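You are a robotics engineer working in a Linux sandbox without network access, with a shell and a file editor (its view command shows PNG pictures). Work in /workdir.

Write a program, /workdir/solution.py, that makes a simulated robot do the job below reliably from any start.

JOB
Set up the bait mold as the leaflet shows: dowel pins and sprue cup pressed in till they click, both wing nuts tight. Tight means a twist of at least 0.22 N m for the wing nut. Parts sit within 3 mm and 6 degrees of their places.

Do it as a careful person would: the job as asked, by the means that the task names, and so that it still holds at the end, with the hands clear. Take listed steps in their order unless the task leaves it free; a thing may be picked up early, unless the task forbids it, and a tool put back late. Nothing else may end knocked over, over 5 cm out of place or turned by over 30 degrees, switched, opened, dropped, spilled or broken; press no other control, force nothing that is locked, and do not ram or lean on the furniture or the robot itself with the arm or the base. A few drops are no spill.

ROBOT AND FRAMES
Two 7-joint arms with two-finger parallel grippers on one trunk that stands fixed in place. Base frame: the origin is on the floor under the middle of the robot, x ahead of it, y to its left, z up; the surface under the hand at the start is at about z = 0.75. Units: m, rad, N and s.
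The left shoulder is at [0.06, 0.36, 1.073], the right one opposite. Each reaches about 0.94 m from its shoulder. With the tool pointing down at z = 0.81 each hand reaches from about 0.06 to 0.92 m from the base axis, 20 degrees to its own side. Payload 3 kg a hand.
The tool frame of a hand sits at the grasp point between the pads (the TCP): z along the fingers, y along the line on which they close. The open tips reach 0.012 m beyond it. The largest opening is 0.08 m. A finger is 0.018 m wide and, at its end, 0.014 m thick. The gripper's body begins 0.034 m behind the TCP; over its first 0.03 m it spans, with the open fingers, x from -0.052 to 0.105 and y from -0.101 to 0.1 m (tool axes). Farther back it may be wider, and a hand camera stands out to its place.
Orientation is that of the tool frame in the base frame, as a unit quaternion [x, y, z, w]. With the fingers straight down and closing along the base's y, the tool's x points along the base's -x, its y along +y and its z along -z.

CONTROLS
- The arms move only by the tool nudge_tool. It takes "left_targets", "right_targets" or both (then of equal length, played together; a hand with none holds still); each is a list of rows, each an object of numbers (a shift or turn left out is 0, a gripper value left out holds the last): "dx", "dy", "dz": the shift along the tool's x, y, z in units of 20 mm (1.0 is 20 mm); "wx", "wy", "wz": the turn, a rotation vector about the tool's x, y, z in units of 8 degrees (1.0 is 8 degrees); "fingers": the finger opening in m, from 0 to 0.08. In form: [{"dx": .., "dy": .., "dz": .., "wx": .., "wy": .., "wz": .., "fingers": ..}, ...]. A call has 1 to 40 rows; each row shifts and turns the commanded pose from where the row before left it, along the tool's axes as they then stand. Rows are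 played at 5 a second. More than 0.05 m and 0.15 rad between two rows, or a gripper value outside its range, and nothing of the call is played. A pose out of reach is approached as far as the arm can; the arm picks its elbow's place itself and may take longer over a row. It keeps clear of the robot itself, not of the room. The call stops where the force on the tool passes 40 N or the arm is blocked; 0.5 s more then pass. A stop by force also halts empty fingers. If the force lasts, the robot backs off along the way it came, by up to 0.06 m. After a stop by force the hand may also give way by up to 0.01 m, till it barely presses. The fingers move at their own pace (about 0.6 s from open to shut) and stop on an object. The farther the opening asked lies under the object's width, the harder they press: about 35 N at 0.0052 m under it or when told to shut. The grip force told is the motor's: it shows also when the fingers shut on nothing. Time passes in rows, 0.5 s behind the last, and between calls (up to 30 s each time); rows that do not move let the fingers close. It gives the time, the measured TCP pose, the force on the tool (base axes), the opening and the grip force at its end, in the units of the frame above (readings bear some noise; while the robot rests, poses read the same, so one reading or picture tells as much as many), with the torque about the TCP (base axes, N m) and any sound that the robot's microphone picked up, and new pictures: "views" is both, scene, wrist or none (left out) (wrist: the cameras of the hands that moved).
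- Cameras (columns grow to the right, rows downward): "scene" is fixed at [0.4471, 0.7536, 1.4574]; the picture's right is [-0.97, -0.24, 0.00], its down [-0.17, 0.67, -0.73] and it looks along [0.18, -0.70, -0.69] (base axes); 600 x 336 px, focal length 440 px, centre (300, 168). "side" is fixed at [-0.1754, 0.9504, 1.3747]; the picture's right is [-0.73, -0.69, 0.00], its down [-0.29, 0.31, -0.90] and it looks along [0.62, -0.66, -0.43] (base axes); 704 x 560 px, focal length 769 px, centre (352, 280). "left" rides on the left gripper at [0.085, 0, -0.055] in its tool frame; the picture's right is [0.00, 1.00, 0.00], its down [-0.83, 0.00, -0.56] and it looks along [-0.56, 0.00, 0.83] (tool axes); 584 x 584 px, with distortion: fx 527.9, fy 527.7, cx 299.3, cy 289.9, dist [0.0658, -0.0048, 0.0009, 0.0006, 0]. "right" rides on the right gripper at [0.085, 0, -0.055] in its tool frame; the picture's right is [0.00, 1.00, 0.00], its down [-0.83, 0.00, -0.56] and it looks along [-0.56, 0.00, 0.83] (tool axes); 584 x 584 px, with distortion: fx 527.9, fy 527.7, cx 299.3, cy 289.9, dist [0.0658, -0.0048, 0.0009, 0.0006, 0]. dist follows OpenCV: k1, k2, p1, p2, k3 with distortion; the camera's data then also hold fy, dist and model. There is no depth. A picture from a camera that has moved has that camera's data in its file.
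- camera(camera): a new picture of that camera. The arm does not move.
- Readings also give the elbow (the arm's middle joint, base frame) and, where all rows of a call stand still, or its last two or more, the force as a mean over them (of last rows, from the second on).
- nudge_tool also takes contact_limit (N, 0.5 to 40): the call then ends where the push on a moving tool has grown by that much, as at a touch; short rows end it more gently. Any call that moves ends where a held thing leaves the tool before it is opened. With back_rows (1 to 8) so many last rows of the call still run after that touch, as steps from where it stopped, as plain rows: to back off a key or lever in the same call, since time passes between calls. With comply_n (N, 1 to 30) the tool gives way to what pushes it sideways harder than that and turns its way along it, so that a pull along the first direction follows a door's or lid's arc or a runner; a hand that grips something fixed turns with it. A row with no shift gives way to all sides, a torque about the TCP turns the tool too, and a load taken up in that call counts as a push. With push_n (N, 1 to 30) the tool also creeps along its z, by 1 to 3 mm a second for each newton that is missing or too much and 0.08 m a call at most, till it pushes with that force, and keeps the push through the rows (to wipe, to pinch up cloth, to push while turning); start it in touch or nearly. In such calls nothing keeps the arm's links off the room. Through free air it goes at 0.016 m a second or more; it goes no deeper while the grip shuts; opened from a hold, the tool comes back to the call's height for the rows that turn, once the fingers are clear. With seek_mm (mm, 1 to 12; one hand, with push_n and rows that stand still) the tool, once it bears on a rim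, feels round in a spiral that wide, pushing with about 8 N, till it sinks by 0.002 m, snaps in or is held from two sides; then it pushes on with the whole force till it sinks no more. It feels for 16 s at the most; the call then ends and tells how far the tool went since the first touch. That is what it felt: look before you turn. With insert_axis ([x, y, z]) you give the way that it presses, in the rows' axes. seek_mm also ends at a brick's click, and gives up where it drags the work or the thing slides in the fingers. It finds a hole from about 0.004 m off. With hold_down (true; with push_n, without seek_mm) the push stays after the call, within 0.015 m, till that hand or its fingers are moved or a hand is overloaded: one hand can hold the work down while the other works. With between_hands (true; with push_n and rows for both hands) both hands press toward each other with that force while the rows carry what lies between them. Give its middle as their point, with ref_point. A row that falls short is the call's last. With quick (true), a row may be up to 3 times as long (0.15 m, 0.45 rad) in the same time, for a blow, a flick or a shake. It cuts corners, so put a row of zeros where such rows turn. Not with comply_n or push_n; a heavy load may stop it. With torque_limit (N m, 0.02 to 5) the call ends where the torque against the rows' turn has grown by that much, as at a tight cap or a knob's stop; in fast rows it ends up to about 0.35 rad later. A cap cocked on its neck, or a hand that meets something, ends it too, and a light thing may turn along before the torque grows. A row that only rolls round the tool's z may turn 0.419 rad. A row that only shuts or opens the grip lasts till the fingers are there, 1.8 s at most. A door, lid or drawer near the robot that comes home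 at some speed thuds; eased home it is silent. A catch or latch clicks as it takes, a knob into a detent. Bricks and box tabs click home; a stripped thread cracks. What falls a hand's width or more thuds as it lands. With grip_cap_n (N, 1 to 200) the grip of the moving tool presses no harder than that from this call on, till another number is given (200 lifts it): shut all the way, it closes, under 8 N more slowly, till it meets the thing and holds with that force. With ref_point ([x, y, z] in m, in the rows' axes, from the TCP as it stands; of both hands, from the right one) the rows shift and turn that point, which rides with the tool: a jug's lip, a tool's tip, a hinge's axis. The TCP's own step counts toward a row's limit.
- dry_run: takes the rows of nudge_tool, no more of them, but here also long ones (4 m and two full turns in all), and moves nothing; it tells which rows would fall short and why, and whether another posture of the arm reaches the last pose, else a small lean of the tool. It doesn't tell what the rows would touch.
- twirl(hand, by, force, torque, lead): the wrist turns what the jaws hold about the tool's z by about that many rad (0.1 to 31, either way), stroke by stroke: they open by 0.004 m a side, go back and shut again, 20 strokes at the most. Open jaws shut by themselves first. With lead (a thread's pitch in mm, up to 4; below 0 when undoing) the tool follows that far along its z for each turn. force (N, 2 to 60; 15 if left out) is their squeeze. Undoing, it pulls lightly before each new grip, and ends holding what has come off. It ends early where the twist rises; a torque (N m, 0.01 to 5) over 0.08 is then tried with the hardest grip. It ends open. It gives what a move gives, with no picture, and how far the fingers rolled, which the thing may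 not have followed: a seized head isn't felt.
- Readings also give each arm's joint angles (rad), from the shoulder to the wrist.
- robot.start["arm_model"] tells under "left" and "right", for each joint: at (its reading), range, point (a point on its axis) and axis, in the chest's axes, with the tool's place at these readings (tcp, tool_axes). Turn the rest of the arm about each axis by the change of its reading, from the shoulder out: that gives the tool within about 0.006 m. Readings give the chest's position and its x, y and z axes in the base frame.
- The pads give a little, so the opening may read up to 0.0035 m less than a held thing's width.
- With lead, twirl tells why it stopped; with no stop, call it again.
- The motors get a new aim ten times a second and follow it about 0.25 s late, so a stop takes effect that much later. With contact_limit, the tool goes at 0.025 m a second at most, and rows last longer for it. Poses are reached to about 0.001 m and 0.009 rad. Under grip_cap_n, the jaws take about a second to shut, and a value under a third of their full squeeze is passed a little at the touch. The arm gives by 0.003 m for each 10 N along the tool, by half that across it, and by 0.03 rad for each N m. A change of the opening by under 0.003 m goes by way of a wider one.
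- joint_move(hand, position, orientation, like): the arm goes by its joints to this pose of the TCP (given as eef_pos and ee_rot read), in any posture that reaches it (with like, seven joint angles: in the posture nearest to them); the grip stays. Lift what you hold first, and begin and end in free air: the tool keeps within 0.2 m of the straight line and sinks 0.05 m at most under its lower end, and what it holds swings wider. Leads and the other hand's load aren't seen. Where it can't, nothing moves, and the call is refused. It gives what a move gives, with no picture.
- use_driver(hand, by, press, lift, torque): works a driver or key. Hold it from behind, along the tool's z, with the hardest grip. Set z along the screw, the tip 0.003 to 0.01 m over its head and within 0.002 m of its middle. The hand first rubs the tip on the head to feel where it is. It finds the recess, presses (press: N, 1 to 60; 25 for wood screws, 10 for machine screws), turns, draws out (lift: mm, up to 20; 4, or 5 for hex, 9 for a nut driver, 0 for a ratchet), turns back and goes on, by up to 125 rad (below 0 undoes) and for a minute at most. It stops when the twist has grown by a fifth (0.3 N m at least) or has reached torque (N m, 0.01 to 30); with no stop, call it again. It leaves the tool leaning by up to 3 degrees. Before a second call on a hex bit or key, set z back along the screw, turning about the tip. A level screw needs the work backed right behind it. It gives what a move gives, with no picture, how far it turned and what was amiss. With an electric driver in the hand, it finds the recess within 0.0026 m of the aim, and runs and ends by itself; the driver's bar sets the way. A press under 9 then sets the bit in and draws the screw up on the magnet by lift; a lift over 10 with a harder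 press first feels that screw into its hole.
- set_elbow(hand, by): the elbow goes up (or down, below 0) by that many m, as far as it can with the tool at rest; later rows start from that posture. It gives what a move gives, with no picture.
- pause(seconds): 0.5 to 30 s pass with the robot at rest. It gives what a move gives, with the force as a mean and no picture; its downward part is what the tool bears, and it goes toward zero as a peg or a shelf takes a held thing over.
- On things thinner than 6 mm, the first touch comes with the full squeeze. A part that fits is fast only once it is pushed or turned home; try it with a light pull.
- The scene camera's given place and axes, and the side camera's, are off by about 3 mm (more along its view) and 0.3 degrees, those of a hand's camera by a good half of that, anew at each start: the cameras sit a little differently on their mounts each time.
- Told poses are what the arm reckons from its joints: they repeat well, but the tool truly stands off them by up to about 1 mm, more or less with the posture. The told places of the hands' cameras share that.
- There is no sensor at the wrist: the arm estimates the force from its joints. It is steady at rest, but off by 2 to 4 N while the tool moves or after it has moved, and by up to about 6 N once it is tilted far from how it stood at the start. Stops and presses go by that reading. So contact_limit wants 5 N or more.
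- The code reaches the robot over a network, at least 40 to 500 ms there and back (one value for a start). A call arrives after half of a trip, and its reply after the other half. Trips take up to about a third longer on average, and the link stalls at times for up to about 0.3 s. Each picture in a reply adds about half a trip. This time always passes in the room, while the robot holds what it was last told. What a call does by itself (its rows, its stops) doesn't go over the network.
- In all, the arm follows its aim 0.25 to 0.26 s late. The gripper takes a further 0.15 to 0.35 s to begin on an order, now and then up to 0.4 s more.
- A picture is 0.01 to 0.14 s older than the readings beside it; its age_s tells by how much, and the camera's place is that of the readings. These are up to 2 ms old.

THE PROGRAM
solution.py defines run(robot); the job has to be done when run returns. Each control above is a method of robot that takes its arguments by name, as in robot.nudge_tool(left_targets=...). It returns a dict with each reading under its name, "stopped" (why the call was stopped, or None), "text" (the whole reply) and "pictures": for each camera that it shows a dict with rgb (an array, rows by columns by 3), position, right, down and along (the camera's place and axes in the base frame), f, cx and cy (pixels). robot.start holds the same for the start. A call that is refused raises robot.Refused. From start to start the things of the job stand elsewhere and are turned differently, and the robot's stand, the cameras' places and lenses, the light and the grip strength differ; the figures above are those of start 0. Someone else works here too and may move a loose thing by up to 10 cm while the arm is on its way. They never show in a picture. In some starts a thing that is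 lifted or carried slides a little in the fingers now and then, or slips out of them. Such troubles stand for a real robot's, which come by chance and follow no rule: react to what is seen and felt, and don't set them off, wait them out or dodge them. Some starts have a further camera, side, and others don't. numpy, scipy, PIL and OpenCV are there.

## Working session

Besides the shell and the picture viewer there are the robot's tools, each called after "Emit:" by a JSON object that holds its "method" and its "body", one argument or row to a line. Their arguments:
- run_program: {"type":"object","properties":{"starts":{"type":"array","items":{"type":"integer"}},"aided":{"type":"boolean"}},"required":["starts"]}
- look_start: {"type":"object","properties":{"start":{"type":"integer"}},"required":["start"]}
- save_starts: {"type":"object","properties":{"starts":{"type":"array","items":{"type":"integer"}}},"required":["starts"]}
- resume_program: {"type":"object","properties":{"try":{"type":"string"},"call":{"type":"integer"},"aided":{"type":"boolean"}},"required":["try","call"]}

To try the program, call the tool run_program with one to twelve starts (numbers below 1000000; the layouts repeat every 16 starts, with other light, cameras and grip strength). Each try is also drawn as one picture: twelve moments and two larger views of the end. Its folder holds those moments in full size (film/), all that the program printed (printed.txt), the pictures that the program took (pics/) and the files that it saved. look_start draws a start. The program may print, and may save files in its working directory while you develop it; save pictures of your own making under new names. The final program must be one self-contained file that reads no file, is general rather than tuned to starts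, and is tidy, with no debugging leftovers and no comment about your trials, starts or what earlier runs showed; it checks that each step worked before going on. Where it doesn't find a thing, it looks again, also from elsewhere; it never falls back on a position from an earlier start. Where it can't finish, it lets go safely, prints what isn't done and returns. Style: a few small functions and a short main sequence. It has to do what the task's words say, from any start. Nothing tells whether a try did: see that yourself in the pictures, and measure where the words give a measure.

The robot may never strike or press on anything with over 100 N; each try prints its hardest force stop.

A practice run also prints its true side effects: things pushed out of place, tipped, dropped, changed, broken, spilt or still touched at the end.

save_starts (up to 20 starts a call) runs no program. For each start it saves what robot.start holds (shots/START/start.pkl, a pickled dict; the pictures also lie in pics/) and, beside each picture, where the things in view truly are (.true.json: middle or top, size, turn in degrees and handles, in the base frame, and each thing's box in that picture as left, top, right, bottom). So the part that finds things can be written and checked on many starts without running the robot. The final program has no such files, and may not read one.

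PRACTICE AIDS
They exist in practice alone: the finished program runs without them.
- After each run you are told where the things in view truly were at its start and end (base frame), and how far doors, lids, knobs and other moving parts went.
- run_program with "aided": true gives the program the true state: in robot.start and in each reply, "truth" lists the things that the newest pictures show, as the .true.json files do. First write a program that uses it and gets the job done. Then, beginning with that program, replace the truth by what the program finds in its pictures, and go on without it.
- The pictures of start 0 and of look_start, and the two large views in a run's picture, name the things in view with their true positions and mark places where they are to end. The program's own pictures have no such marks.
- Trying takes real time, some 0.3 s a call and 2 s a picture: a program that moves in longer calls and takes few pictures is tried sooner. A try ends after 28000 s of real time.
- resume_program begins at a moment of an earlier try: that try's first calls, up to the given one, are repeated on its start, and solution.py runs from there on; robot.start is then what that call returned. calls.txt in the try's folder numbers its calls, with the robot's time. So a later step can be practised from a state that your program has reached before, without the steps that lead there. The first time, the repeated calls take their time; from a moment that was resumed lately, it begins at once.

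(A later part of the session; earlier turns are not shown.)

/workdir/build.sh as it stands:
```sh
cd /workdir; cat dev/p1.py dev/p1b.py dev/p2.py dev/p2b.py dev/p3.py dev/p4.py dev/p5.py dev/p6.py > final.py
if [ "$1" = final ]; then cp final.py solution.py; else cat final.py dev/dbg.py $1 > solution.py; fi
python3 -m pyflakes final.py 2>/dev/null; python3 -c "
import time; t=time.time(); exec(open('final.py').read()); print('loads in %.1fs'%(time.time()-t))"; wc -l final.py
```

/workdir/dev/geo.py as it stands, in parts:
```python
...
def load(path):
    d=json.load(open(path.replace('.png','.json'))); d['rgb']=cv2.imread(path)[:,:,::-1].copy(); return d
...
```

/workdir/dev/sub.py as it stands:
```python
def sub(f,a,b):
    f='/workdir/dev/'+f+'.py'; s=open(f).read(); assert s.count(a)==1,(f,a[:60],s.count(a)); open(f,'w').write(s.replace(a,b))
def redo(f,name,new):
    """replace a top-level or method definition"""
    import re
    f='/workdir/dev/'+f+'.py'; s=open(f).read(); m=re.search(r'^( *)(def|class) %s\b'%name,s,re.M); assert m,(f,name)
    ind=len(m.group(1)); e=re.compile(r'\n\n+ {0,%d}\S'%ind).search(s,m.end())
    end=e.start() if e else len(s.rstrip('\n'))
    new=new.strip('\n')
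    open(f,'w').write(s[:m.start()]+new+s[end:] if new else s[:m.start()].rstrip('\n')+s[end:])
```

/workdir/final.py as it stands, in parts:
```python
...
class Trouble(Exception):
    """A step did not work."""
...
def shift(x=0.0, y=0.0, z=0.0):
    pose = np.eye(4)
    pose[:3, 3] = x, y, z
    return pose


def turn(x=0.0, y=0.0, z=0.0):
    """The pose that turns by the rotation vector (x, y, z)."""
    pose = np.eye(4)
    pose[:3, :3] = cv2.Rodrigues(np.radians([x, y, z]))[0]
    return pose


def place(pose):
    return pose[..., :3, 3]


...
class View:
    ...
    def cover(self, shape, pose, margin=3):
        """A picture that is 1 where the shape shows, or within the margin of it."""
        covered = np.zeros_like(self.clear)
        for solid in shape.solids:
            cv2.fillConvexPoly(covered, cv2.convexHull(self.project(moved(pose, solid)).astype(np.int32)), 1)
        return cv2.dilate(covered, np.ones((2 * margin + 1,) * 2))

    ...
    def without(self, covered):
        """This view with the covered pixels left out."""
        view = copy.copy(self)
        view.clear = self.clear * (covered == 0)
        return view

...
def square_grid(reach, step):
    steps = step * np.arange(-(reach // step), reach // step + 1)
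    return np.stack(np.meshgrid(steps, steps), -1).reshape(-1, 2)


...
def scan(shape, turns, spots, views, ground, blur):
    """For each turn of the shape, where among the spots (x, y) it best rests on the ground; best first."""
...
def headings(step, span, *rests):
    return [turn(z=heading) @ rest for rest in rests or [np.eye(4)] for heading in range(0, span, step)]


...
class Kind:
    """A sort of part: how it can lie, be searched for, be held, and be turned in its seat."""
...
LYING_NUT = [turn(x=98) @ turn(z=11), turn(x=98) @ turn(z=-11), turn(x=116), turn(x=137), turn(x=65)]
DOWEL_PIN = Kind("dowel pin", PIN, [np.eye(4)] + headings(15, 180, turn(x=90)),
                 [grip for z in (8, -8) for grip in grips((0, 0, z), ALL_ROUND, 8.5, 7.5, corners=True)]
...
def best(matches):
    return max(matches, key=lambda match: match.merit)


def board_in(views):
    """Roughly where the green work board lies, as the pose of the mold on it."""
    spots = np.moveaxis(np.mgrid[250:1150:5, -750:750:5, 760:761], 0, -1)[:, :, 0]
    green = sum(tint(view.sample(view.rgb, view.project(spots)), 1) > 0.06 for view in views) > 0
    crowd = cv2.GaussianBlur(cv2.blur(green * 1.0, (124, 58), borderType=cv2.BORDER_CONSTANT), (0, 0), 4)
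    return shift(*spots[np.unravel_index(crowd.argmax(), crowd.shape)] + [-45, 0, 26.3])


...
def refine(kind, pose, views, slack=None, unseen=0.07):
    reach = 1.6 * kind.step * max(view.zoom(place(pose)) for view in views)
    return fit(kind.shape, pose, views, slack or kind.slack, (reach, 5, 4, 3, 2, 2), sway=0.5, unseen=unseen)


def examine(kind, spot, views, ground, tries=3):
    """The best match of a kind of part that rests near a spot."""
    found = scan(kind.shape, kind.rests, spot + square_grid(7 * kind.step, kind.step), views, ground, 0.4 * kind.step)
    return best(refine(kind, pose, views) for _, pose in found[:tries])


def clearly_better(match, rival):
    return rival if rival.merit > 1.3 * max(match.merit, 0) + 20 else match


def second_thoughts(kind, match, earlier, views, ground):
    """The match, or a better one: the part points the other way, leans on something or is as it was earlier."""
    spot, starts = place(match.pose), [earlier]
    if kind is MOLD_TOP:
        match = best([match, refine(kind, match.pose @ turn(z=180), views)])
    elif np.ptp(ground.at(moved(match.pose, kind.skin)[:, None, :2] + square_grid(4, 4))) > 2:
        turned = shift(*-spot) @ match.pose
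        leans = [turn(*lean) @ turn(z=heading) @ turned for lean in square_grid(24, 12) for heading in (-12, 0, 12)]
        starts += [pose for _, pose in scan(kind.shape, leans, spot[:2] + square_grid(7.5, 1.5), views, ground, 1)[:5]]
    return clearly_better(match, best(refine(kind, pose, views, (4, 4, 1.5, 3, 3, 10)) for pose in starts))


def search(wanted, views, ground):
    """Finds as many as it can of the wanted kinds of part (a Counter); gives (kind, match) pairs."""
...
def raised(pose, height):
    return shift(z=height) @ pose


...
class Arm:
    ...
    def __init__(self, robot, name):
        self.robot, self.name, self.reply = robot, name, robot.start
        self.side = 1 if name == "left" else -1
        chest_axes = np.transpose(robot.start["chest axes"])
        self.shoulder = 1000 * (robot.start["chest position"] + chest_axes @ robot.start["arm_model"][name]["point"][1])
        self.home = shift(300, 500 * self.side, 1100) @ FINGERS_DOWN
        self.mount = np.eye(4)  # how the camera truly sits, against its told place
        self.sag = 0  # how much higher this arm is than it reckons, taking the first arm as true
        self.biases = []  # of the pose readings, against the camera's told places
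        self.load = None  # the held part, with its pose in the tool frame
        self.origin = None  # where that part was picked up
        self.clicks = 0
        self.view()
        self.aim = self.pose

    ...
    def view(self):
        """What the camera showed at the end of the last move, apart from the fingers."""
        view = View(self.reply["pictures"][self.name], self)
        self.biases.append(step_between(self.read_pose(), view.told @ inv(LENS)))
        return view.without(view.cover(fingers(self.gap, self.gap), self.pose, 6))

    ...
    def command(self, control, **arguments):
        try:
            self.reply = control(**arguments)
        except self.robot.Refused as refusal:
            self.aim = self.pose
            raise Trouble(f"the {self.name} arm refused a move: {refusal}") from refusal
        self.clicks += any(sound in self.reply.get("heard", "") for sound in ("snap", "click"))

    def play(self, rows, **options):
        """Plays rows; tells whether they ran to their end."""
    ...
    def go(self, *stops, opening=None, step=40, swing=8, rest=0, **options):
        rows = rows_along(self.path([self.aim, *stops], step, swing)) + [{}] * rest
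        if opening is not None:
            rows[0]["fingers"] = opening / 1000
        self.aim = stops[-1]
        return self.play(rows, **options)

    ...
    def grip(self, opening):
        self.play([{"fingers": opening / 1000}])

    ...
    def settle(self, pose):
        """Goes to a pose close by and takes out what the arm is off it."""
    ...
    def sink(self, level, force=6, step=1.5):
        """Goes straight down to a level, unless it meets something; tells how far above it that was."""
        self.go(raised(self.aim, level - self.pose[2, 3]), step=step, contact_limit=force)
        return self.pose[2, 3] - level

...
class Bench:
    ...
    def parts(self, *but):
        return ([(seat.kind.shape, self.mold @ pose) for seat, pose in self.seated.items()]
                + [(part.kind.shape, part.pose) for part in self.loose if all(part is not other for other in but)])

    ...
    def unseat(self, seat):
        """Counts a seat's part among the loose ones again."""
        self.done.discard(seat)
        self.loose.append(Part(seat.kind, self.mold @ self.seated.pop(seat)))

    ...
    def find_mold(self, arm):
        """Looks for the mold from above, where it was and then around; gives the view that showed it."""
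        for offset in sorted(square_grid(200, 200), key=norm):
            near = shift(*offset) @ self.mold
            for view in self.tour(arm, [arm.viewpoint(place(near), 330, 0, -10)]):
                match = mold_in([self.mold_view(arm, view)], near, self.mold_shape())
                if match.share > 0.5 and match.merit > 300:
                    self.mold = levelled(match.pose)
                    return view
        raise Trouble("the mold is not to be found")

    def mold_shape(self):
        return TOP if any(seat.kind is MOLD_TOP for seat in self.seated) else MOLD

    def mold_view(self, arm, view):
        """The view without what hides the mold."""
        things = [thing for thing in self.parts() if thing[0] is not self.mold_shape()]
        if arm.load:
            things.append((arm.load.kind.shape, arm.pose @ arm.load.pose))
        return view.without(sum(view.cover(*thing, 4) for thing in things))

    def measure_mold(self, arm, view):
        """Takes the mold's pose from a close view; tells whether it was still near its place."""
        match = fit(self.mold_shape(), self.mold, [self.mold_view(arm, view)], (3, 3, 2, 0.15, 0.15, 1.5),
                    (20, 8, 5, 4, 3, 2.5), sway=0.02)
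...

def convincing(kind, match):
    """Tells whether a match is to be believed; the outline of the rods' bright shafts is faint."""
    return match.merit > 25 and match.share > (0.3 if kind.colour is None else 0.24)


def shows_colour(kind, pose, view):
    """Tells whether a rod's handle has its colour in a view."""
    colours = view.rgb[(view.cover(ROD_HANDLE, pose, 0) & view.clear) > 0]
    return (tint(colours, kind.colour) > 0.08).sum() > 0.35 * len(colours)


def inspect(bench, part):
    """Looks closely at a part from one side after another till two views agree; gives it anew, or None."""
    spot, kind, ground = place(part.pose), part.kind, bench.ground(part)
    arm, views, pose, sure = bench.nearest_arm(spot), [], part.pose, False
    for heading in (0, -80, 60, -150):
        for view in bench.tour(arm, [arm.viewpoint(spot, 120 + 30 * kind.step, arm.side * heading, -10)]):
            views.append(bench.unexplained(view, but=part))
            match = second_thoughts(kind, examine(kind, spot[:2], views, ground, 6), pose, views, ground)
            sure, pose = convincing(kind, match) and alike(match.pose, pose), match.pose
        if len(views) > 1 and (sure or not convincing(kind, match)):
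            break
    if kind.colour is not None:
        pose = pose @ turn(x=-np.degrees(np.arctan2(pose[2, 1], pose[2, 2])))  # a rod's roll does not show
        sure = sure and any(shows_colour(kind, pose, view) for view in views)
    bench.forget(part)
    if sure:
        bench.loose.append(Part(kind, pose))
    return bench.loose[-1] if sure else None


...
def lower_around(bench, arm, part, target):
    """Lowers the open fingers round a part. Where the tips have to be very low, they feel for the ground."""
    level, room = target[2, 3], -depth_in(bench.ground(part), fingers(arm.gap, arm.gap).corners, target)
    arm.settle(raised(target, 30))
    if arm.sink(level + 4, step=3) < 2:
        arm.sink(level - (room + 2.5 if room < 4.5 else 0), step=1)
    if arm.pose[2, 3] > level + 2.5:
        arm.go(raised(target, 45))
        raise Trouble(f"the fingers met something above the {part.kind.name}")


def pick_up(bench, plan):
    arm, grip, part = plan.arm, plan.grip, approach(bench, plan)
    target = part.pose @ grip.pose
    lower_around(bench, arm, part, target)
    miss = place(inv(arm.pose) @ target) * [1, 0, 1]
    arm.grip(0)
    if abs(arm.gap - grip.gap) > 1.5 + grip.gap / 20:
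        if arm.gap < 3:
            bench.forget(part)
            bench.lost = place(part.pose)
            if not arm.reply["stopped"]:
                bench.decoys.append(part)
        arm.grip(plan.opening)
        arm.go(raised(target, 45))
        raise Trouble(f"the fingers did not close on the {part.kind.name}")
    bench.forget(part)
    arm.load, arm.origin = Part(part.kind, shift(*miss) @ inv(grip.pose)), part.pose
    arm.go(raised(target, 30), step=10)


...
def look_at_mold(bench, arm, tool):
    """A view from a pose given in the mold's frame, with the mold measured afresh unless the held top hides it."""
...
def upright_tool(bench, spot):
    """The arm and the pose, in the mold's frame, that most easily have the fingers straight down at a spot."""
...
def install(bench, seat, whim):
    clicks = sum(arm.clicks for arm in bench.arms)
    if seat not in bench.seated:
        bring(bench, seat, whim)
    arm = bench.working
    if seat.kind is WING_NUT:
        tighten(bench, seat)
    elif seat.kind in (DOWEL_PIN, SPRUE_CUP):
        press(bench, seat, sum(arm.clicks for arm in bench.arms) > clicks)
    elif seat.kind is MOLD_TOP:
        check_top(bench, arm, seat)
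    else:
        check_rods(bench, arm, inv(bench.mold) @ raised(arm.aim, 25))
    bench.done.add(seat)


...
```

```bash
cd /workdir; grep -H "slipped" runs/0{16,17,18,21,22,24,25}_*/printed.txt | grep -v test | cut -c1-140; for f in $(grep -l "slipped out of the fingers$" runs/0{24,25}_*/log.txt); do echo $f; grep -B3 "TROUBLE.*slipped" $f | cut -c1-200; done
```

```text
runs/017_start1/printed.txt:right dowel pin: the dowel pin slipped out of the fingers
runs/017_start8/printed.txt:sprue cup: the sprue cup slipped out of the fingers
runs/017_start8/printed.txt:sprue cup: the sprue cup slipped out of the fingers
runs/018_start3/printed.txt:left dowel pin: the dowel pin slipped out of the fingers
runs/018_start5/printed.txt:left wing nut: the wing nut slipped out of the fingers
runs/018_start5/printed.txt:sprue cup: the sprue cup slipped out of the fingers
runs/024_start100/printed.txt:left wing nut: the wing nut slipped out of the fingers
runs/024_start103/printed.txt:right wing nut: the wing nut slipped out of the fingers
runs/024_start105/printed.txt:left wing nut: the wing nut slipped out of the fingers
runs/024_start106/printed.txt:left dowel pin: the dowel pin slipped out of the fingers
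runs/025_start109/printed.txt:left wing nut: the wing nut slipped out of the fingers
runs/025_start114/printed.txt:left wing nut: the wing nut slipped out of the fingers
runs/025_start115/printed.txt:mold top: the mold top slipped out of the fingers
runs/024_start100/log.txt
 772.6 c348      r {'contact_limit': 6} z776.0 F [0.8, 0.3, 2.1] Tz 0.23 gap 0.0557  stopped in row 10 (right hand): the force on the tool changed by as mu
 775.2 c350  pick_up gap 38.0 
 781.3 c351      r {} z805.8 F [1.0, -0.3, -0.3] Tz 0.31 gap 0.0  stopped in row 27 (right hand): the held thing left the tool; the commanded pose is now the measured one
 781.3 c351  TROUBLE the wing nut slipped out of the fingers
runs/024_start103/log.txt
 509.6 c216  refine e61 m186/0.52 [ 772.  -272.6  758.6] t1 y33 d[ 0.4  0.5  0.  -0.1  0.1  0.4] 
 517.9 c224      r {'contact_limit': 6} z777.0 F [2.2, -0.9, 1.4] Tz 0.19 gap 0.0319  
 520.2 c225      r {'contact_limit': 6} z772.5 F [1.4, -2.4, 2.2] Tz 0.25 gap 0.0319  stopped in row 8 (right hand): the force on the tool changed by as muc
 522.8 c227  TROUBLE the wing nut slipped out of the fingers
runs/024_start105/log.txt
 725.7 c323      r {'contact_limit': 6} z772.1 F [0.2, -0.6, -0.5] Tz 0.23 gap 0.0328  stopped in row 11 (right hand): the force on the tool changed by as mu
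 728.7 c325  pick_up gap 13.6 
 730.9 c326      r {} z843.8 F [0.1, -0.3, 0.4] Tz 0.04 gap 0.0  stopped in row 8 (right hand): the held thing left the tool; the commanded pose is now the measured one
 730.9 c326  TROUBLE the wing nut slipped out of the fingers
runs/024_start106/log.txt
 167.9 c58   refine e12 m119/0.54 [ 785.7 -280.5  771.3] t0 y2 d[-0.4 -0.1  0.  -0.  -0.1 -0.5] 
 174.3 c64       r {'contact_limit': 6} z790.2 F [-0.3, -0.1, 2.1] Tz 0.03 gap 0.026  
 175.7 c65       r {'contact_limit': 6} z787.1 F [0.5, -1.9, 2.9] Tz 0.02 gap 0.026  
 178.0 c67   TROUBLE the dowel pin slipped out of the fingers
runs/025_start109/log.txt
 662.5 c324      r {'contact_limit': 6} z776.6 F [1.1, -0.2, 2.8] Tz -0.08 gap 0.047  
 664.6 c325      r {'contact_limit': 6} z772.5 F [0.3, -0.5, 4.3] Tz -0.05 gap 0.047  stopped in row 7 (right hand): the force on the tool changed by as muc
 667.5 c327      r {} z793.2 F [0.1, 0.0, 1.9] Tz -0.01 gap 0.0023  stopped in row 3 (right hand): the held thing left the tool; the commanded pose is now the measured one
 667.5 c327  TROUBLE the wing nut slipped out of the fingers
runs/025_start114/log.txt
 894.0 c338      r {'contact_limit': 6} z773.2 F [0.0, -2.7, -1.7] Tz 0.1 gap 0.0443  stopped in row 9 (right hand): the force on the tool changed by as muc
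 897.6 c340  pick_up gap 37.8 
 902.3 c341      r {} z854.2 F [0.4, -1.9, -4.1] Tz 0.02 gap 0.0  stopped in row 19 (right hand): the held thing left the tool; the commanded pose is now the measured one
 902.3 c341  TROUBLE the wing nut slipped out of the fingers
runs/025_start115/log.txt
 399.4 c174  refine e56 m746/0.77 [ 731.1 -322.8  758.7] t5 y-44 d[ 0.3 -0.1  0.  -0.5 -0.4  3.9] 
 404.6 c178      r {'contact_limit': 6} z792.4 F [-0.4, -1.9, -0.5] Tz -0.03 gap 0.0319  
 406.2 c179      r {'contact_limit': 6} z788.1 F [0.6, -0.8, 0.1] Tz -0.04 gap 0.0319  
 408.7 c181  TROUBLE the mold top slipped out of the fingers
```

```bash
cd /workdir; grep -nE "===== mold top" runs/029_start8/log.txt; awk '/===== mold top/{f=1} f' runs/029_start8/log.txt | head -120 | cut -c1-210
```

```text
180: 761.8 c283  ===== mold top
195: 809.2 c305  ===== mold top
226:1029.9 c337  ===== mold top
 761.8 c283  ===== mold top
 772.9 c285  second_thoughts mold top 1v e68 m643/0.71 [ 744.2 -181.9  760.2] t5 y101 d[ 2.1 -0.8  1.4 -2.7 -4.4 -1.2] vs ld top [-0.2  1.  -0.2] t0 
 777.4 c286  second_thoughts mold top 2v e69 m1381/0.72 [ 742.6 -181.2  759.2] t0 y101 d[ 0.5 -0.1  0.4  0.3 -0.2  4.9] vs ld top [-0.4  0.7 -1.2] t0 
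 777.4 c288  choose mold top -> right gap 14 open 32 pick lean 0 head -169; put lean 0 head 90 goal [639.5 100.3 784.9] t0 y-0 
 782.9 c289  measure_mold e70 m847/0.96 [637.6 100.9 785.2] t0 y0 d[-2.   0.6  0.3  0.1  0.   0.1] vs t mold [-3.4  0.9  2.7] t0 
 782.9 c289  check e71 m128/0.46 [588.8  84.5 785.3] t0 y1 d[-0.1  0.7  0.1 -0.  -0.   0.6] vs re rod [ 0.2  1.8 -0.7] t0
 782.9 c289  check e72 m106/0.44 [588.9 117.1 785.2] t0 y-1 d[ 0.1 -0.7 -0.  -0.   0.1 -0.6] vs re rod [ 0.3 -0.1 -0.8] t0
 782.9 c289  check e73 m175/0.50 [589.5  50.  785.3] t0 y0 d[ 0.6  0.2  0.   0.  -0.   0.1] vs re rod [ 0.9  0.1 -0.7] t0
 782.9 c289  check e74 m136/0.59 [588.8 151.5 785.2] t0 y0 d[ 0.  -0.3  0.   0.  -0.   0.4] vs re rod [ 0.2  0.7 -0.7] t0
 788.1 c290  refine e75 m705/0.77 [ 742.7 -181.2  759.2] t0 y101 d[ 0.1  0.  -0.   0.1  0.2 -4. ] vs ld top [-0.3  0.7 -1.2] t0
 794.9 c296      r {'contact_limit': 6} z791.6 F [-1.1, 0.0, -0.8] Tz 0.22 gap 0.0319  
 796.3 c297      r {'contact_limit': 6} z789.1 F [-1.2, -1.3, -0.6] Tz 0.09 gap 0.0319  
 798.9 c299  pick_up gap 13.9 
 803.8 c300  DROP mold top [647.8  75.2 826.3] t0 y10
 807.0 c303  TROUBLE the mold top slipped out of the fingers (test)
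 809.2 c305  ===== mold top
 828.5 c309  search  (9s)
 828.5 c309  search 
        mold top m369/0.38 [655.1  72.5 790.6] t4 y-170 (12s)
 853.0 c310  second_thoughts mold top 1v e76 m131/0.40 [653.7  66.8 791.5] t9 y14 d[-1.3 -5.7  2.1  4.   8.4  1.5] vs ld top [ 0.4 -8.4 -6. ] t17 
 857.5 c311  second_thoughts mold top 2v e77 m343/0.50 [652.1  73.2 793.1] t6 y10 d[-3.   0.7  3.6 -1.   5.6 -2.3] vs ld top [-2.2 -0.5 -4.4] t17 
 863.8 c312  second_thoughts mold top 3v e78 m611/0.51 [654.6  72.9 786.6] t2 y9 d[-0.5  0.4 -2.8 -1.6  1.6 -2.8] vs ld top [ -0.9  -0.6 -10.7] t17 
 872.1 c313  second_thoughts mold top 4v e79 m2681/0.79 [652.4  73.  796. ] t16 y9 d[ 0.8  0.1 -0.2 -0.7  4.  -0.1] vs ld top [ 1.2 -0.  -2.1] t17 
 872.1 c313  search  (7s)
 872.1 c313  search  (9s)
 916.5 c321  search 
        sprue cup m202/0.81 [722.8  -2.3 758.8] t0 y2
        wing nut m165/0.54 [500.   75.4 748.8] t0 y81
        wing nut m19/0.42 [842.4 -52.1 759.3] t116 y68 (35s)
 916.5 c321  search  (12s)
 916.5 c321  search  (13s)
 916.5 c321  search  (13s)
 973.9 c329  search 
        sprue cup m220/0.76 [723.   -2.1 758.7] t0 y-1
        wing nut m96/0.56 [499.3  75.6 748.7] t0 y80 (24s)
 973.9 c329  search  (23s)
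 973.9 c329  search  (23s)
 973.9 c329  search  (23s)
1029.9 c337  search 
        wing nut m157/0.58 [499.7  75.8 748.8] t0 y81
        sprue cup m92/0.83 [722.4  -2.2 758.7] t0 y-1
        wing nut m90/0.48 [841.1 -51.3 759.3] t115 y69 (22s)
1029.9 c337  search  (6s)
1029.9 c337  search  (7s)
1029.9 c337  search  (7s)
1029.9 c337  TROUBLE no mold top is to be found
1029.9 c337  ===== mold top
1085.7 c345  search 
        sprue cup m273/0.60 [722.7  -2.1 758.7] t0 y1
        wing nut m163/0.53 [499.9  75.5 748.8] t0 y81
        wing nut m19/0.47 [842.2 -52.  759.3] t116 y69 (28s)
1085.7 c345  search 
        mold top m566/0.51 [650.7  73.3 796.6] t13 y9 (11s)
1118.3 c346  second_thoughts mold top 1v e80 m556/0.73 [652.7  73.  795.8] t16 y9 d[ 2.  -0.3 -0.8 -1.   3.4 -0.1] vs ld top [ 1.5  0.  -2.2] t17 
1122.7 c347  second_thoughts mold top 2v e81 m1231/0.77 [652.6  73.  795.8] t16 y9 d[-0.1 -0.  -0.   0.1 -0.2 -0. ] vs ld top [ 1.4  0.  -2.2] t17 
1122.7 c349  choose mold top -> left gap 52 open 70 pick lean 11 head 9; put lean 5 head 0 goal [637.6 100.9 785.2] t0 y0 
1127.6 c350  measure_mold e82 m276/0.58 [639.3 100.8 784.7] t0 y-0 d[ 1.7 -0.1 -0.5  0.  -0.  -0.2] vs t mold [-1.7  0.8  2.2] t0 
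1127.6 c350  check e83 m148/0.41 [589.7  84.4 784.7] t0 y-1 d[-0.8  0.5 -0.  -0.  -0.1 -0.9] vs re rod [ 1.1  0.8 -1.2] t0
1127.6 c350  check e84 m163/0.42 [590.1 117.  784.7] t0 y1 d[-0.6 -0.9 -0.   0.  -0.2  0.9] vs re rod [ 1.5  0.4 -1.2] t0
1127.6 c350  check e85 m167/0.42 [590.3  49.9 784.7] t0 y0 d[-0.2 -0.  -0.   0.  -0.2  0.2] vs re rod [ 1.7 -0.1 -1.2] t0
1127.6 c350  check e86 m124/0.35 [590.1 151.5 784.7] t0 y0 d[-0.6 -0.4 -0.  -0.  -0.2  0.3] vs re rod [ 1.5  0.6 -1.2] t0
1130.9 c351  refine e87 m374/0.64 [653.8  72.4 795.7] t16 y9 d[ 1.2 -0.6 -0.1  0.  -0.3 -4. ] vs ld top [ 2.5 -0.6 -2.3] t17
1139.1 c359      l {'contact_limit': 6} z832.1 F [-2.3, 1.0, 0.3] Tz 0.1 gap 0.0693  
1140.7 c360      l {'contact_limit': 6} z828.0 F [-1.5, -0.2, 1.4] Tz -0.04 gap 0.0693  
1143.8 c362  pick_up gap 52.0 
1146.6 c363      l {} z857.7 F [-1.0, 0.3, 0.1] Tz 0.03 gap 0.0  stopped in row 9 (left hand): the held thing left the tool; the commanded pose is now the measured one
1146.6 c363  TROUBLE the mold top slipped out of the fingers
1146.6 c363  SKIP
```

```bash
cd /workdir; for f in runs/0{18,21,22,24,25,26,29}_*/log.txt; do echo -n "$(basename $(dirname $f)):$(grep -cE 'snap|click' $f) "; done; echo; grep -hoE "gap [0-9.e-]+ [a-z][^s].*" runs/0{24,25,29}_*/log.txt | grep -v "^gap [0-9.]* *$" | sed 's/^gap [0-9.e-]* //' | cut -c1-50 | grep -v open | sort | uniq -c | sort -rn | head; grep -hE "snap|click" runs/025_start1{08,09,11}/log.txt | cut -c1-200
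```

```text
018_start1:3 018_start3:2 018_start4:2 018_start5:3 018_start6:3 018_start7:3 021_start19:0 021_start20:0 021_start25:0 021_start26:0 021_start29:0 021_start30:3 021_start31:0 022_start33:3 022_start35:3 022_start36:3 022_start41:3 022_start42:3 022_start45:3 022_start47:3 024_start100:3 024_start101:3 024_start102:3 024_start103:3 024_start104:3 024_start105:3 024_start106:3 024_start107:3 025_start108:3 025_start109:3 025_start110:2 025_start111:3 025_start112:2 025_start113:3 025_start114:2 025_start115:3 026_start109:2 026_start11:2 026_start110:1 026_start112:3 026_start114:2 026_start19:3 026_start25:2 026_start6:3 029_start109:2 029_start11:3 029_start110:3 029_start114:3 029_start25:3 029_start4:3 029_start5:3 029_start8:2 
     14 snap stopped in row 19 (right hand): the force on 
     10 snap stopped in row 19 (left hand): the force on t
     10 snap stopped in row 17 (right hand): the force on 
     10 snap 
      7 snap stopped in row 20 (right hand): the force on 
      4 snap stopped in row 17 (left hand): the force on t
      3 snap stopped in row 10 (right hand): it sank and b
      2 snap stopped in row 20 (left hand): the force on t
      2 snap stopped in row 18 (left hand): the force on t
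      2 snap stopped in row 16 (left hand): the force on t
 149.2 c41       r {'push_n': 9, 'seek_mm': 3, 'insert_axis': [-0.032, -0.001, 0.999]} z801.4 F [1.4, 1.6, 1.6] Tz -0.04 gap 0.0086 snap stopped in row 10 (right hand): it sank and bears again, or is 
 217.0 c79       l {'contact_limit': 15} z810.1 F [-1.3, -0.7, 1.9] Tz 0.17 gap 0.0 snap stopped in row 19 (left hand): the force on the tool changed by as muc
 944.6 c432      r {'contact_limit': 15} z831.0 F [-0.1, -1.0, 2.5] Tz -0.13 gap 0.0 snap stopped in row 17 (right hand): the force on the tool changed by as mu
 158.0 c57       r {'contact_limit': 15} z810.2 F [0.4, 0.0, 3.2] Tz -0.05 gap 0.0 snap stopped in row 17 (right hand): the force on the tool changed by as mu
 209.5 c89       r {'contact_limit': 15} z810.0 F [-1.3, -3.7, 15.4] Tz 0.0 gap 0.0 snap 
 914.4 c439      l {'contact_limit': 15} z830.1 F [-2.2, 0.2, 1.0] Tz 0.0 gap 0.0 snap stopped in row 16 (left hand): the force on the tool changed by as muc
 187.6 c57       r {'contact_limit': 25} z810.1 F [-4.7, -1.8, 15.8] Tz -0.01 gap 0.0 snap 
 250.8 c88       r {'contact_limit': 15} z810.2 F [-1.3, 0.1, 0.0] Tz -0.14 gap 0.0 snap stopped in row 19 (right hand): the force on the tool changed by as mu
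1036.8 c421      r {'contact_limit': 15} z830.2 F [-2.5, 0.4, 0.3] Tz 0.08 gap 0.0 snap stopped in row 17 (right hand): the force on the tool changed by as mu
```

```bash
cd /workdir; for s in 110 5; do echo == $s; grep -nE -B7 -A3 "passed its limit" runs/029_start$s/log.txt | cut -c1-250; done; grep -E "JOINT_MOVE|SHORT" runs/029_*/log.txt | cut -c1-300
```

```text
== 110
209- 853.9 c323  search  
210- 869.0 c324  second_thoughts wing nut 1v e81 m209/0.60 [ 499.  -207.1  760.7] t0 y90 d[ 0.6 -0.2 -0.1 -0.1 -0.1  0.5] vs ng nut [-1.   0.9  0.2] t0 
211- 874.1 c325  second_thoughts wing nut 2v e82 m346/0.55 [ 498.6 -207.1  760.6] t0 y90 d[ 0.2 -0.2 -0.1 -0.2 -0.2  0.3] vs ng nut [-1.4  1.   0.1] t0 
212- 874.1 c327  choose wing nut -> right gap 38 open 56 pick lean 0 head 0; put lean 0 head 60 goal [ 578.5 -178.9  807.2] t0 y150 
213- 880.7 c328  refine e83 m240/0.52 [ 499.  -206.9  760.6] t0 y91 d[ 0.4  0.2 -0.  -0.   0.1  0.2] vs ng nut [-1.   1.2  0.1] t0
214- 890.0 c335      r {'contact_limit': 6} z781.2 F [1.2, 0.3, -0.4] Tz 0.09 gap 0.0561  
215- 893.1 c336      r {'contact_limit': 6} z771.7 F [1.2, -0.4, 2.7] Tz 0.06 gap 0.0561  
216: 894.4 c337      r {} z771.7 F [2.7, -0.8, 0.5] Tz -0.07 gap 0.0399  stopped in row 1 (right hand): the force on the tool passed its limit at 40 N (the readings are from after the stop); the commanded pose is now the measured one
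217- 896.0 c338  pick_up gap 41.6 
218- 899.9 c339  measure_mold e84 m356/0.57 [587.  -98.1 785.9] t0 y-0 d[ 0.6  0.8  0.3 -0.1  0.  -0.1] vs ld top [-1.   0.9 -0.4] t0 
219- 899.9 c339  measure_load no fit m-75/0.02 held [-0.3  0.  10.8] steady m-90/0.01 slid m-75/0.02 
== 5
71-        thin core rod m57/0.31 [509.4 379.6 775.6] t1 y4 
72- 355.1 c138  search  
73- 360.7 c139  second_thoughts thin core rod 1v e23 m145/0.55 [511.1 239.2 775.6] t0 y8 d[ 0.7  1.5  0.  -0.1  0.2 -1.8] vs re rod [ 2.2  1.3 -2.5] t61 
74- 365.6 c140  second_thoughts thin core rod 2v e24 m206/0.44 [510.3 238.2 776.1] t1 y9 d[-0.2  0.6  0.5 -0.1  1.  -1.2] vs re rod [ 1.3  0.7 -2.4] t61 
75- 365.6 c140  FORCED DRAG
76- 365.6 c140  plan_to_drag thin core rod [510.3 238.2 776.1] t1 y9 tool [535.3 242.2 795.4] t180 y120 way [-21.7 -12.5   0. ] (6s)
77- 384.4 c148      l {'contact_limit': 6} z797.8 F [-1.3, -1.4, -0.1] Tz 0.13 gap 0.0  stopped in row 13 (left hand): the force on the tool changed by as muc
78: 385.9 c149      l {'push_n': 6} z798.8 F [-2.6, 0.6, -0.8] Tz 0.09 gap 0.0  stopped in row 4 (left hand): the force on the tool passed its limit a
79- 401.5 c153  search 
80-        thin core rod m50/0.29 [509.6 247.5 775.6] t1 y-5 
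81- 401.5 c153  search  
--
323-1418.9 c550      l {'contact_limit': 5} z778.2 F [0.3, -2.4, -0.6] Tz 0.21 gap 0.0376  stopped in row 15 (left hand): the force on the tool changed by as muc
324-1426.8 c553  second_thoughts wing nut 1v e110 m191/0.58 [630.3 216.4 759.6] t0 y166 d[ 0.6 -1.5 -0.  -0.2  0.4  0.7] vs ng nut [ 0.4  1.4 -0.9] t0 
325-1431.4 c554  second_thoughts wing nut 2v e111 m391/0.58 [630.4 216.2 759.6] t0 y165 d[-1.8  0.9 -0.  -0.2 -0.1  0.4] vs ng nut [ 0.4  1.3 -0.9] t0 
326-1431.4 c556  choose wing nut -> left gap 14 open 32 pick lean 0 head -15; put lean 0 head -60 goal [529.1 180.8 807.7] t0 y120 
327-1436.5 c557  refine e112 m238/0.60 [630.6 216.3 759.6] t0 y166 d[ 0.2  0.  -0.  -0.1  0.2  4.1] vs ng nut [ 0.6  1.3 -0.9] t0
328-1441.5 c560      l {'contact_limit': 6} z779.7 F [-1.4, -1.2, 0.4] Tz 0.02 gap 0.0328  
329-1444.4 c561      l {'contact_limit': 6} z772.3 F [-2.0, -0.5, 4.6] Tz 0.13 gap 0.0328  
330:1445.6 c562      l {} z772.3 F [-0.3, -2.2, -2.8] Tz 0.08 gap 0.0224  stopped in row 1 (left hand): the force on the tool passed its limit at 40 N (the readings are from after the stop); the commanded pose is now the measured one
331-1447.7 c564  TROUBLE the fingers did not close on the wing nut
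332-1447.7 c564  ===== left wing nut
333-1450.3 c565  second_thoughts wing nut 1v e113 m196/0.59 [630.6 217.8 759.6] t0 y165 d[ 0.1 -1.  -0.  -0.2  0.3  0.3] vs ng nut [ 0.7  0.8 -0.9] t0 
runs/029_start11/log.txt:1418.0 c549     JOINT_MOVE left [-0.183, -0.958, -0.279, 2.752, -0.237, 1.337, -0.293]
```

```bash
cd /workdir; python3 - <<'E'
import glob,re
n=dict()
for f in sorted(glob.glob('runs/02[2-9]_*/log.txt')):
    L=open(f).read().split('\n')
    for i,l in enumerate(L):
        if 'passed its limit' in l and not f.startswith('runs/023'): print(f[5:17],'|',L[i-1][13:110],'|',l[13:100])
# touch-down stats
import collections; C=collections.Counter()
for f in sorted(glob.glob('runs/02[3-9]_*/log.txt')):
    L=open(f).read().split('\n')
    for i,l in enumerate(L[:-1]):
        if "{'contact_limit': 6}" in l and "{'contact_limit': 6}" in L[i-1] and 'gap 0.0 ' not in l:
            z=float(re.search(r'z(\d+\.\d)',l).group(1)); fz=float(re.search(r'F \[.*, (.*?)\]',l).group(1))
            low= abs(z-772)<1.2 or abs(z-762)<1.2
            if low: C[('stop' if 'stopped' in l else 'nostop', 'spike' if 'passed its limit' in L[i+1] else 'ok')]+=1
print(C)
E
```

```text
022_start36/ |     r {'contact_limit': 6} z764.4 F [-0.7, -0.7, -0.3] Tz 0.01 gap 0.0441  stopped in row 8 (righ |     r {} z764.5 F [-0.7, -0.1, -1.2] Tz -0.12 gap 0.0  stopped in row 1 (right hand): t
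025_start115 |     r {'contact_limit': 6} z763.8 F [-2.2, -0.6, 4.5] Tz 0.18 gap 0.0471   |     r {} z764.3 F [-0.8, -3.1, 0.1] Tz -0.06 gap 0.0384  stopped in row 1 (right hand):
026_start109 | pick_up gap 38.2  |     l {} z762.0 F [-0.1, 0.7, 0.3] Tz -0.15 gap 0.0382  stopped in row 9 (left hand): t
026_start11/ | pick_up gap 51.9  |     l {} z793.7 F [0.4, -3.7, 1.9] Tz 0.04 gap 0.0528  stopped in row 12 (left hand): t
029_start110 |     r {'contact_limit': 6} z771.7 F [1.2, -0.4, 2.7] Tz 0.06 gap 0.0561   |     r {} z771.7 F [2.7, -0.8, 0.5] Tz -0.07 gap 0.0399  stopped in row 1 (right hand): 
029_start114 |     l {'contact_limit': 7} z807.1 F [1.8, 0.3, 3.7] Tz -0.04 gap 0.0136  stopped in row 4 (left h |     l {'push_n': 9, 'seek_mm': 3, 'insert_axis': [-0.006, 0.004, 1.0]} z806.8 F [0.3, 0
029_start114 |     l {'contact_limit': 7} z806.6 F [0.2, 0.6, 1.4] Tz -0.03 gap 0.0136  stopped in row 4 (left h |     l {'push_n': 9, 'seek_mm': 3, 'insert_axis': [0.002, -0.004, 1.0]} z806.2 F [0.2, -
029_start5/l |     l {'contact_limit': 6} z797.8 F [-1.3, -1.4, -0.1] Tz 0.13 gap 0.0  stopped in row 13 (left h |     l {'push_n': 6} z798.8 F [-2.6, 0.6, -0.8] Tz 0.09 gap 0.0  stopped in row 4 (left 
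029_start5/l |     l {'contact_limit': 6} z772.3 F [-2.0, -0.5, 4.6] Tz 0.13 gap 0.0328   |     l {} z772.3 F [-0.3, -2.2, -2.8] Tz 0.08 gap 0.0224  stopped in row 1 (left hand): 
Counter({('stop', 'ok'): 102, ('nostop', 'ok'): 6, ('nostop', 'spike'): 2})
```

```bash
cd /workdir; python3 - <<'E'
import glob,re
for f in sorted(glob.glob('runs/029_*/log.txt')):
    L=open(f).read().split('\n')
    for i,l in enumerate(L):
        if 'plan_to_drag' in l:
            nxt=[x for x in L[i+1:i+14] if 'second_thoughts' in x]
            print(f[9:17],l[26:140],'\n      ->',L[i+2][20:90],'|', nxt[0][29:100] if nxt else None)
E
```

```text
start109 wing nut [407.9  21.5 749. ] t0 y90 tool [407.6  21.  781.6] t180 y150 way [-12.5 -21.7   0. ] (6s) 
      -> 'push_n': 6} z781.0 F [-2.5, 0.2, 0.4] Tz -0.2 gap 0.0   | wing nut 1v e85 m190/0.55 [401.4   7.9 748.9] t0 y90 d[ 0.2 -0.   0.1 -
start109 wing nut [468.4 -64.8 767.2] t97 y175 tool [469.2 -57.2 787.4] t180 y-120 way [-25.  -43.3   0. ] (5s) 
      -> 'push_n': 6} z783.3 F [1.0, 0.6, 1.3] Tz 0.07 gap 0.0   | wing nut 1v e99 m174/0.56 [464.6 -75.1 758.9] t0 y162 d[ 0.1 -0.   0.1 
start11/ wing nut [765.  233.5 759.4] t0 y123 tool [765.1 233.  792.3] t180 y60 way [21.7 12.5  0. ] (4s) 
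      -> 'push_n': 6} z792.6 F [-3.8, -2.1, 4.3] Tz -0.09 gap 0.0   | wing nut 1v e112 m208/0.60 [773.2 239.  768.5] t97 y121 d[-0.2  0.3  0.
start110 thin core rod [558.8 156.5 780.1] t1 y1 tool [584.2 157.  799.4] t180 y90 way [ 0. 25.  0.] (5s) 
      -> 'push_n': 6} z794.1 F [-0.5, -0.5, -0.2] Tz -0.01 gap 0.0   | thin core rod 1v e30 m121/0.57 [559.6 163.6 779.7] t1 y1 d[ 0.3  0.  -0
start110 wing nut [577.7 -42.2 811.3] t115 y1 tool [577.4 -49.3 830.9] t180 y-90 way [-25.   0.   0.] (4s) 
      -> 'push_n': 6} z826.7 F [4.8, -1.3, 5.9] Tz -0.11 gap 0.0   | wing nut 1v e102 m117/0.46 [566.4 -42.6 808.6] t98 y1 d[ 1.   0.2 -0.1 
start114 thin core rod [588.1  19.4 793.3] t4 y12 tool [612.9  24.9 812.1] t180 y90 way [-21.7  12.5   0. ] (5s) 
      -> 'push_n': 6} z802.7 F [1.3, 0.4, 2.4] Tz 0.03 gap 0.0   | thin core rod 1v e32 m180/0.73 [609.6 326.8 776.3] t2 y0 d[ 0.8  0.1 -0
start114 thick core rod [609.7 282.8 777.8] t1 y0 tool [634.4 283.2 798.5] t180 y120 way [-25.   0.   0.]  
      -> 'push_n': 6} z795.9 F [4.9, 2.0, 3.1] Tz -0.02 gap 0.0   | thick core rod 1v e94 m152/0.66 [610.4 282.8 777.6] t1 y0 d[ 0.6  0.1 -
start114 wing nut [568.4 -31.  760.4] t0 y15 tool [567.9 -30.9 793.2] t180 y90 way [-12.5 -21.7   0. ] (4s) 
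      -> 'push_n': 6} z784.8 F [0.6, 0.5, 1.1] Tz 0.15 gap 0.0   | wing nut 1v e135 m189/0.60 [568.6 -30.2 760.4] t0 y16 d[-0.1  0.1 -0.  
start114 wing nut [ 662.9 -113.8  760.3] t0 y16 tool [ 662.4 -113.7  793. ] t180 y-90 way [21.7 12.5  0. ] (4s) 
      -> 'push_n': 6} z787.0 F [0.7, -2.5, -1.8] Tz 0.04 gap 0.0   | wing nut 1v e149 m184/0.58 [ 664.7 -112.6  760.4] t1 y14 d[ 0.2  0.   0
start25/ mold top [726.6   0.1 767.6] t1 y-0 tool [725.3   0.1 814.9] t180 y120 way [12.5 21.7  0. ]  
      -> 'push_n': 6} z816.0 F [-2.1, -3.4, 4.8] Tz 0.03 gap 0.0   | mold top 1v e48 m841/0.77 [732.7   7.6 767.6] t1 y-1 d[ 0.1  0.1  0.1 -
start25/ wing nut [ 674.7 -261.7  759.2] t0 y70 tool [ 674.3 -262.   792.2] t180 y180 way [21.7 12.5  0. ] (4s) 
      -> 'push_n': 6} z787.5 F [-1.5, -0.7, -1.4] Tz -0.19 gap 0.0   | wing nut 1v e81 m200/0.59 [ 675.3 -260.6  759.2] t0 y65 d[ 0.  -0.   0.
start4/l dowel pin [703.1 -18.3 790.5] t93 y86 tool [703.1 -18.3 807.8] t180 y-150 way [25.  0.  0.] (10s) 
      -> 'push_n': 6} z807.9 F [-2.9, -0.8, 6.0] Tz 0.09 gap 0.0   | dowel pin 1v e16 m-22/0.15 [752.  -15.6 764.5] t90 y92 d[ 0.3  0.3 -0. 
start4/l thick core rod [659.7 135.  777. ] t1 y-0 tool [684.5 135.1 797.7] t180 y120 way [-25.   0.   0.] (4s) 
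      -> 'push_n': 6} z795.9 F [-0.7, 0.6, 5.5] Tz -0.15 gap 0.0   | thick core rod 1v e68 m109/0.54 [659.7 134.7 777. ] t1 y-0 d[ 0.1 -0.6 
start4/l wing nut [639.9  21.4 767.9] t97 y-169 tool [638.7  28.9 788.1] t180 y-90 way [-25.   0.   0.] (4s) 
      -> 'push_n': 6} z787.6 F [4.8, -2.1, 4.3] Tz 0.13 gap 0.0   | wing nut 1v e106 m145/0.54 [634.8  26.2 768. ] t98 y-163 d[ 0.3  0.3  0
start5/l thin core rod [510.3 238.2 776.1] t1 y9 tool [535.3 242.2 795.4] t180 y120 way [-21.7 -12.5   0. ] (6s) 
      -> 'push_n': 6} z798.8 F [-2.6, 0.6, -0.8] Tz 0.09 gap 0.0  stopped in ro | thin core rod 1v e25 m107/0.53 [509.  248.  775.6] t1 y0 d[-0.6  0.6 -0
start5/l thin core rod [499.2 272.  780.9] t2 y1 tool [524.6 272.5 800.2] t180 y120 way [ 12.5 -21.7   0. ] (5s) 
      -> 'push_n': 6} z797.9 F [-1.4, -1.6, -0.3] Tz 0.08 gap 0.0   | thin core rod 1v e37 m116/0.56 [509.2 262.7 778.5] t1 y-2 d[ 0.1  0.6 -
start5/l thick core rod [534.1 -48.5 768.1] t2 y-87 tool [535.9 -73.2 787.6] t180 y-90 way [ -0. -25.   0.] (6s) 
      -> 'push_n': 6} z785.3 F [-0.6, -0.7, 1.1] Tz 0.12 gap 0.0   | thick core rod 1v e57 m141/0.50 [536.3 -58.3 768. ] t0 y-88 d[ 1.4  0.6
start5/l wing nut [465.1  -0.2 759.5] t0 y131 tool [465.2  -0.8 792.2] t180 y60 way [-12.5 -21.7   0. ] (6s) 
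      -> 'push_n': 6} z789.0 F [-0.6, -0.5, -0.5] Tz 0.06 gap 0.0   | wing nut 1v e90 m240/0.75 [451.5  -6.9 770.7] t97 y-28 d[ -1.    0.1   
start5/l sprue cup [ 586.  -131.   759.7] t0 y-3 tool [ 585.6 -131.2  799.8] t180 y-120 way [-25.   0.   0.] (7s) 
      -> 'push_n': 6} z803.4 F [-1.1, -0.1, 4.6] Tz 0.18 gap 0.0   | sprue cup 1v e130 m140/0.54 [ 581.3 -128.8  768.5] t86 y-96 d[  0.3  -6
start8/l thick core rod [610.2 334.1 776.3] t1 y1 tool [635.  334.6 797. ] t180 y90 way [-25.   0.   0.] (4s) 
      -> 'push_n': 6} z796.2 F [1.8, 1.4, 3.6] Tz 0.07 gap 0.0   | thick core rod 1v e59 m137/0.63 [610.1 333.7 776. ] t1 y-0 d[ 0.7 -0.5 
```

```bash
cd /workdir; python3 - <<'E'
exec(open('dev/sub.py').read())
redo('p4','mold_view','''
    def mold_view(self, arm, view):
        """The view without what hides the mold; the top, once it is on, hides what was put in before it."""
        things = self.parts() + ([(arm.load.kind.shape, arm.pose @ arm.load.pose)] if arm.load else [])
        hidden = np.zeros_like(view.clear)
        for shape, pose in things:
            covered = view.cover(shape, pose, 4)
            hidden = hidden * (1 - covered) if shape is self.mold_shape() else hidden | covered
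        return view.without(hidden)
''')
sub('p3','''        self.clicks = 0
''','''        self.heard_click = False
''')
sub('p3','''self.clicks += any(''','''self.heard_click |= any(''')
sub('p3','''        self.play([{"fingers": opening / 1000}])''','''        return self.play([{"fingers": opening / 1000}])''')
redo('p6','press','''
def press(bench, seat):
    """Pushes a part home with the shut fingers; it has to click and to end at the right height."""
    def clicked():
        return any(each.heard_click for each in bench.arms)

    arm, tool = upright_tool(bench, np.add(seat.spot, (0, 0, seat.kind.shape.corners[:, 2].max() + 12)))
    look_at_mold(bench, arm, raised(tool, 30))
    arm.grip(0)
    target = bench.mold @ tool
    arm.settle(raised(target, seat.loose + 6))
    for force in (15, 25):
        proud = arm.sink(target[2, 3] - 8, force, step=1) - 8
        if proud < 1.5 and clicked():
            break
    arm.go(raised(target, 30), step=10)
    if abs(proud) > 2 or not clicked():
        bench.unseat(seat)
        raise Trouble(f"the {seat.name} has not clicked home")
    bench.seated[seat] = shift(*(seat.spot - place(bench.seated[seat]))) @ bench.seated[seat]
    for each in bench.arms:
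        each.heard_click = False
''')
sub('p6','''    clicks = sum(arm.clicks for arm in bench.arms)
''','')
sub('p6','''press(bench, seat, sum(arm.clicks for arm in bench.arms) > clicks)''','''press(bench, seat)''')
sub('p6','''(room + 2.5 if room < 4.5 else 0)''','''(room + 4.5 if room < 4.5 else 0)''')
sub('p6','''    arm.grip(0)
    if abs(arm.gap - grip.gap)''','''    if not arm.grip(0):  # the tips have caught on the ground
        arm.go(raised(arm.aim, 1))
        arm.grip(0)
    if abs(arm.gap - grip.gap)''')
sub('p6','''            break
    if kind.colour is not None:
        pose =''','''            break
    else:
        sure = len(views) > 2
    if kind.colour is not None:
        pose =''')
redo('p6','convincing','')
sub('p2b','''def board_in(views):''','''def convincing(kind, match):
    """Tells whether a match is to be believed; the outline of the rods' bright shafts is faint."""
    return match.merit > 25 and match.share > (0.3 if kind.colour is None else 0.24)


def clearly_better(match, rival):
    return rival if rival.merit > 1.3 * max(match.merit, 0) + 20 else match


def board_in(views):''')
s=open('dev/p2b.py').read(); a='''def clearly_better(match, rival):
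    return rival if rival.merit > 1.3 * max(match.merit, 0) + 20 else match


def second'''; assert a in s; open('dev/p2b.py','w').write(s.replace(a,'def second'))
redo('p2b','examine','''
def examine(kind, spot, views, ground, tries=3):
    """The best match of a kind of part that rests near a spot. A rod may rest with one end on something."""
    def best_of(rests, slack):
        found = scan(kind.shape, rests, spot + square_grid(7 * kind.step, kind.step), views, ground, 0.4 * kind.step)
        return best(refine(kind, pose, views, slack) for _, pose in found[:tries])

    match = best_of(kind.rests, kind.slack)
    if kind.colour is not None and match.merit < 60 * len(views):
        match = clearly_better(match, best_of(LEANING_ROD, LEANING_SLACK))
    return match
''')
sub('p2b','(4, 4, 1.5, 3, 3, 10)','LEANING_SLACK')
sub('p2b','''DOWEL_PIN = Kind(''','''LEANING_ROD = headings(6, 360, *(turn(y=lean) for lean in (-24, -16, -8, 8, 16, 24)))
LEANING_SLACK = (4, 4, 1.5, 3, 3, 10)
DOWEL_PIN = Kind(''')
E
bash build.sh; python3 dev/findrod.py; grep -n "clicks" final.py dev/dbg.py
```

```text
loads in 0.9s
1621 final.py
29_114 False [594.5   14.06] 3 m46/0.68 [586.96  20.35 797.57] [ 0.98  0.19 -0.06] [np.True_, np.True_, np.True_] 1.2s
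   search [(array([586.96,  20.35, 797.57]), 46)]
29_114 True [592.5   14.06] 3 m194/0.48 [587.92  19.69 793.24] [ 0.98  0.2  -0.05] [np.True_, np.True_, np.True_] 0.4s
   search [(array([587.92,  19.69, 793.24]), 194)]
29_114 False [564.32  11.81] 3 m211/0.53 [564.36  12.75 771.03] [0.93 0.03 0.37] [np.True_, np.True_, np.True_] 1.2s
29_114 False [748.32 197.81] 1 m-7/0.26 [745.77 195.48 768.5 ] [-0.38  0.92  0.  ] [np.True_] 1.6s
   search [(array([564.36,  12.75, 771.03]), 211)]
29_114 True [564.32  11.81] 3 m325/0.58 [564.51  12.79 772.08] [0.91 0.01 0.42] [np.True_, np.True_, np.True_] 1.1s
29_114 True [748.32 197.81] 1 m-7/0.26 [745.77 195.48 768.5 ] [-0.38  0.92  0.  ] [np.True_] 1.5s
   search [(array([564.51,  12.79, 772.08]), 325)]
29_25 False [546.58  94.04] 3 m70/0.60 [549.07 102.7  783.71] [ 0.88  0.36 -0.31] [np.True_, np.True_, np.True_] 1.1s
29_25 False [558.58 112.04] 3 m68/0.60 [549.05 102.71 783.68] [ 0.88  0.36 -0.31] [np.True_, np.True_, np.True_] 2.1s
   search [(array([549.07, 102.7 , 783.71]), 70)]
29_25 True [554.58 104.04] 3 m185/0.55 [548.75 102.7  783.65] [ 0.88  0.37 -0.3 ] [np.True_, np.True_, np.True_] 1.1s
   search [(array([548.75, 102.7 , 783.65]), 185)]
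29_114 False [536.99  12.64] 1 m102/0.46 [555.61  13.48 770.63] [0.95 0.14 0.28] [np.True_] 0.6s
29_114 False [574.99 -13.36] 1 m-10/0.30 [592.52  -7.33 802.97] [0.98 0.18 0.  ] [np.True_] 1.0s
29_114 False [738.99 178.64] 2 m-35/0.17 [739.28 173.99 774.26] [ 0.1  -0.99 -0.  ] [np.True_, np.True_] 1.7s
   search [(array([555.61,  13.48, 770.63]), 102)]
29_114 True [536.99  12.64] 1 m97/0.43 [555.65  13.47 770.68] [0.95 0.14 0.29] [np.True_] 0.6s
29_114 True [574.99 -13.36] 1 m-21/0.21 [562.65   4.63 797.83] [ 0.92  0.39 -0.  ] [np.False_] 1.1s
29_114 True [738.99 178.64] 2 m-36/0.17 [739.34 174.01 774.26] [ 0.1  -0.99 -0.  ] [np.True_, np.True_] 1.8s
   search [(array([555.65,  13.47, 770.68]), 97)]
```

```bash
cd /workdir; bash build.sh; tail -5 solution.py | cut -c1-100
```

```text
loads in 0.9s
1621 final.py
_run = run
def run(robot):
    try: _run(Spy(robot))
    except Exception: print(traceback.format_exc()[-1500:])
    print('clock', G.get('clock'), 'calls', G['call'], 'pics', G['pic'], 'MB', __import__('resource'
```

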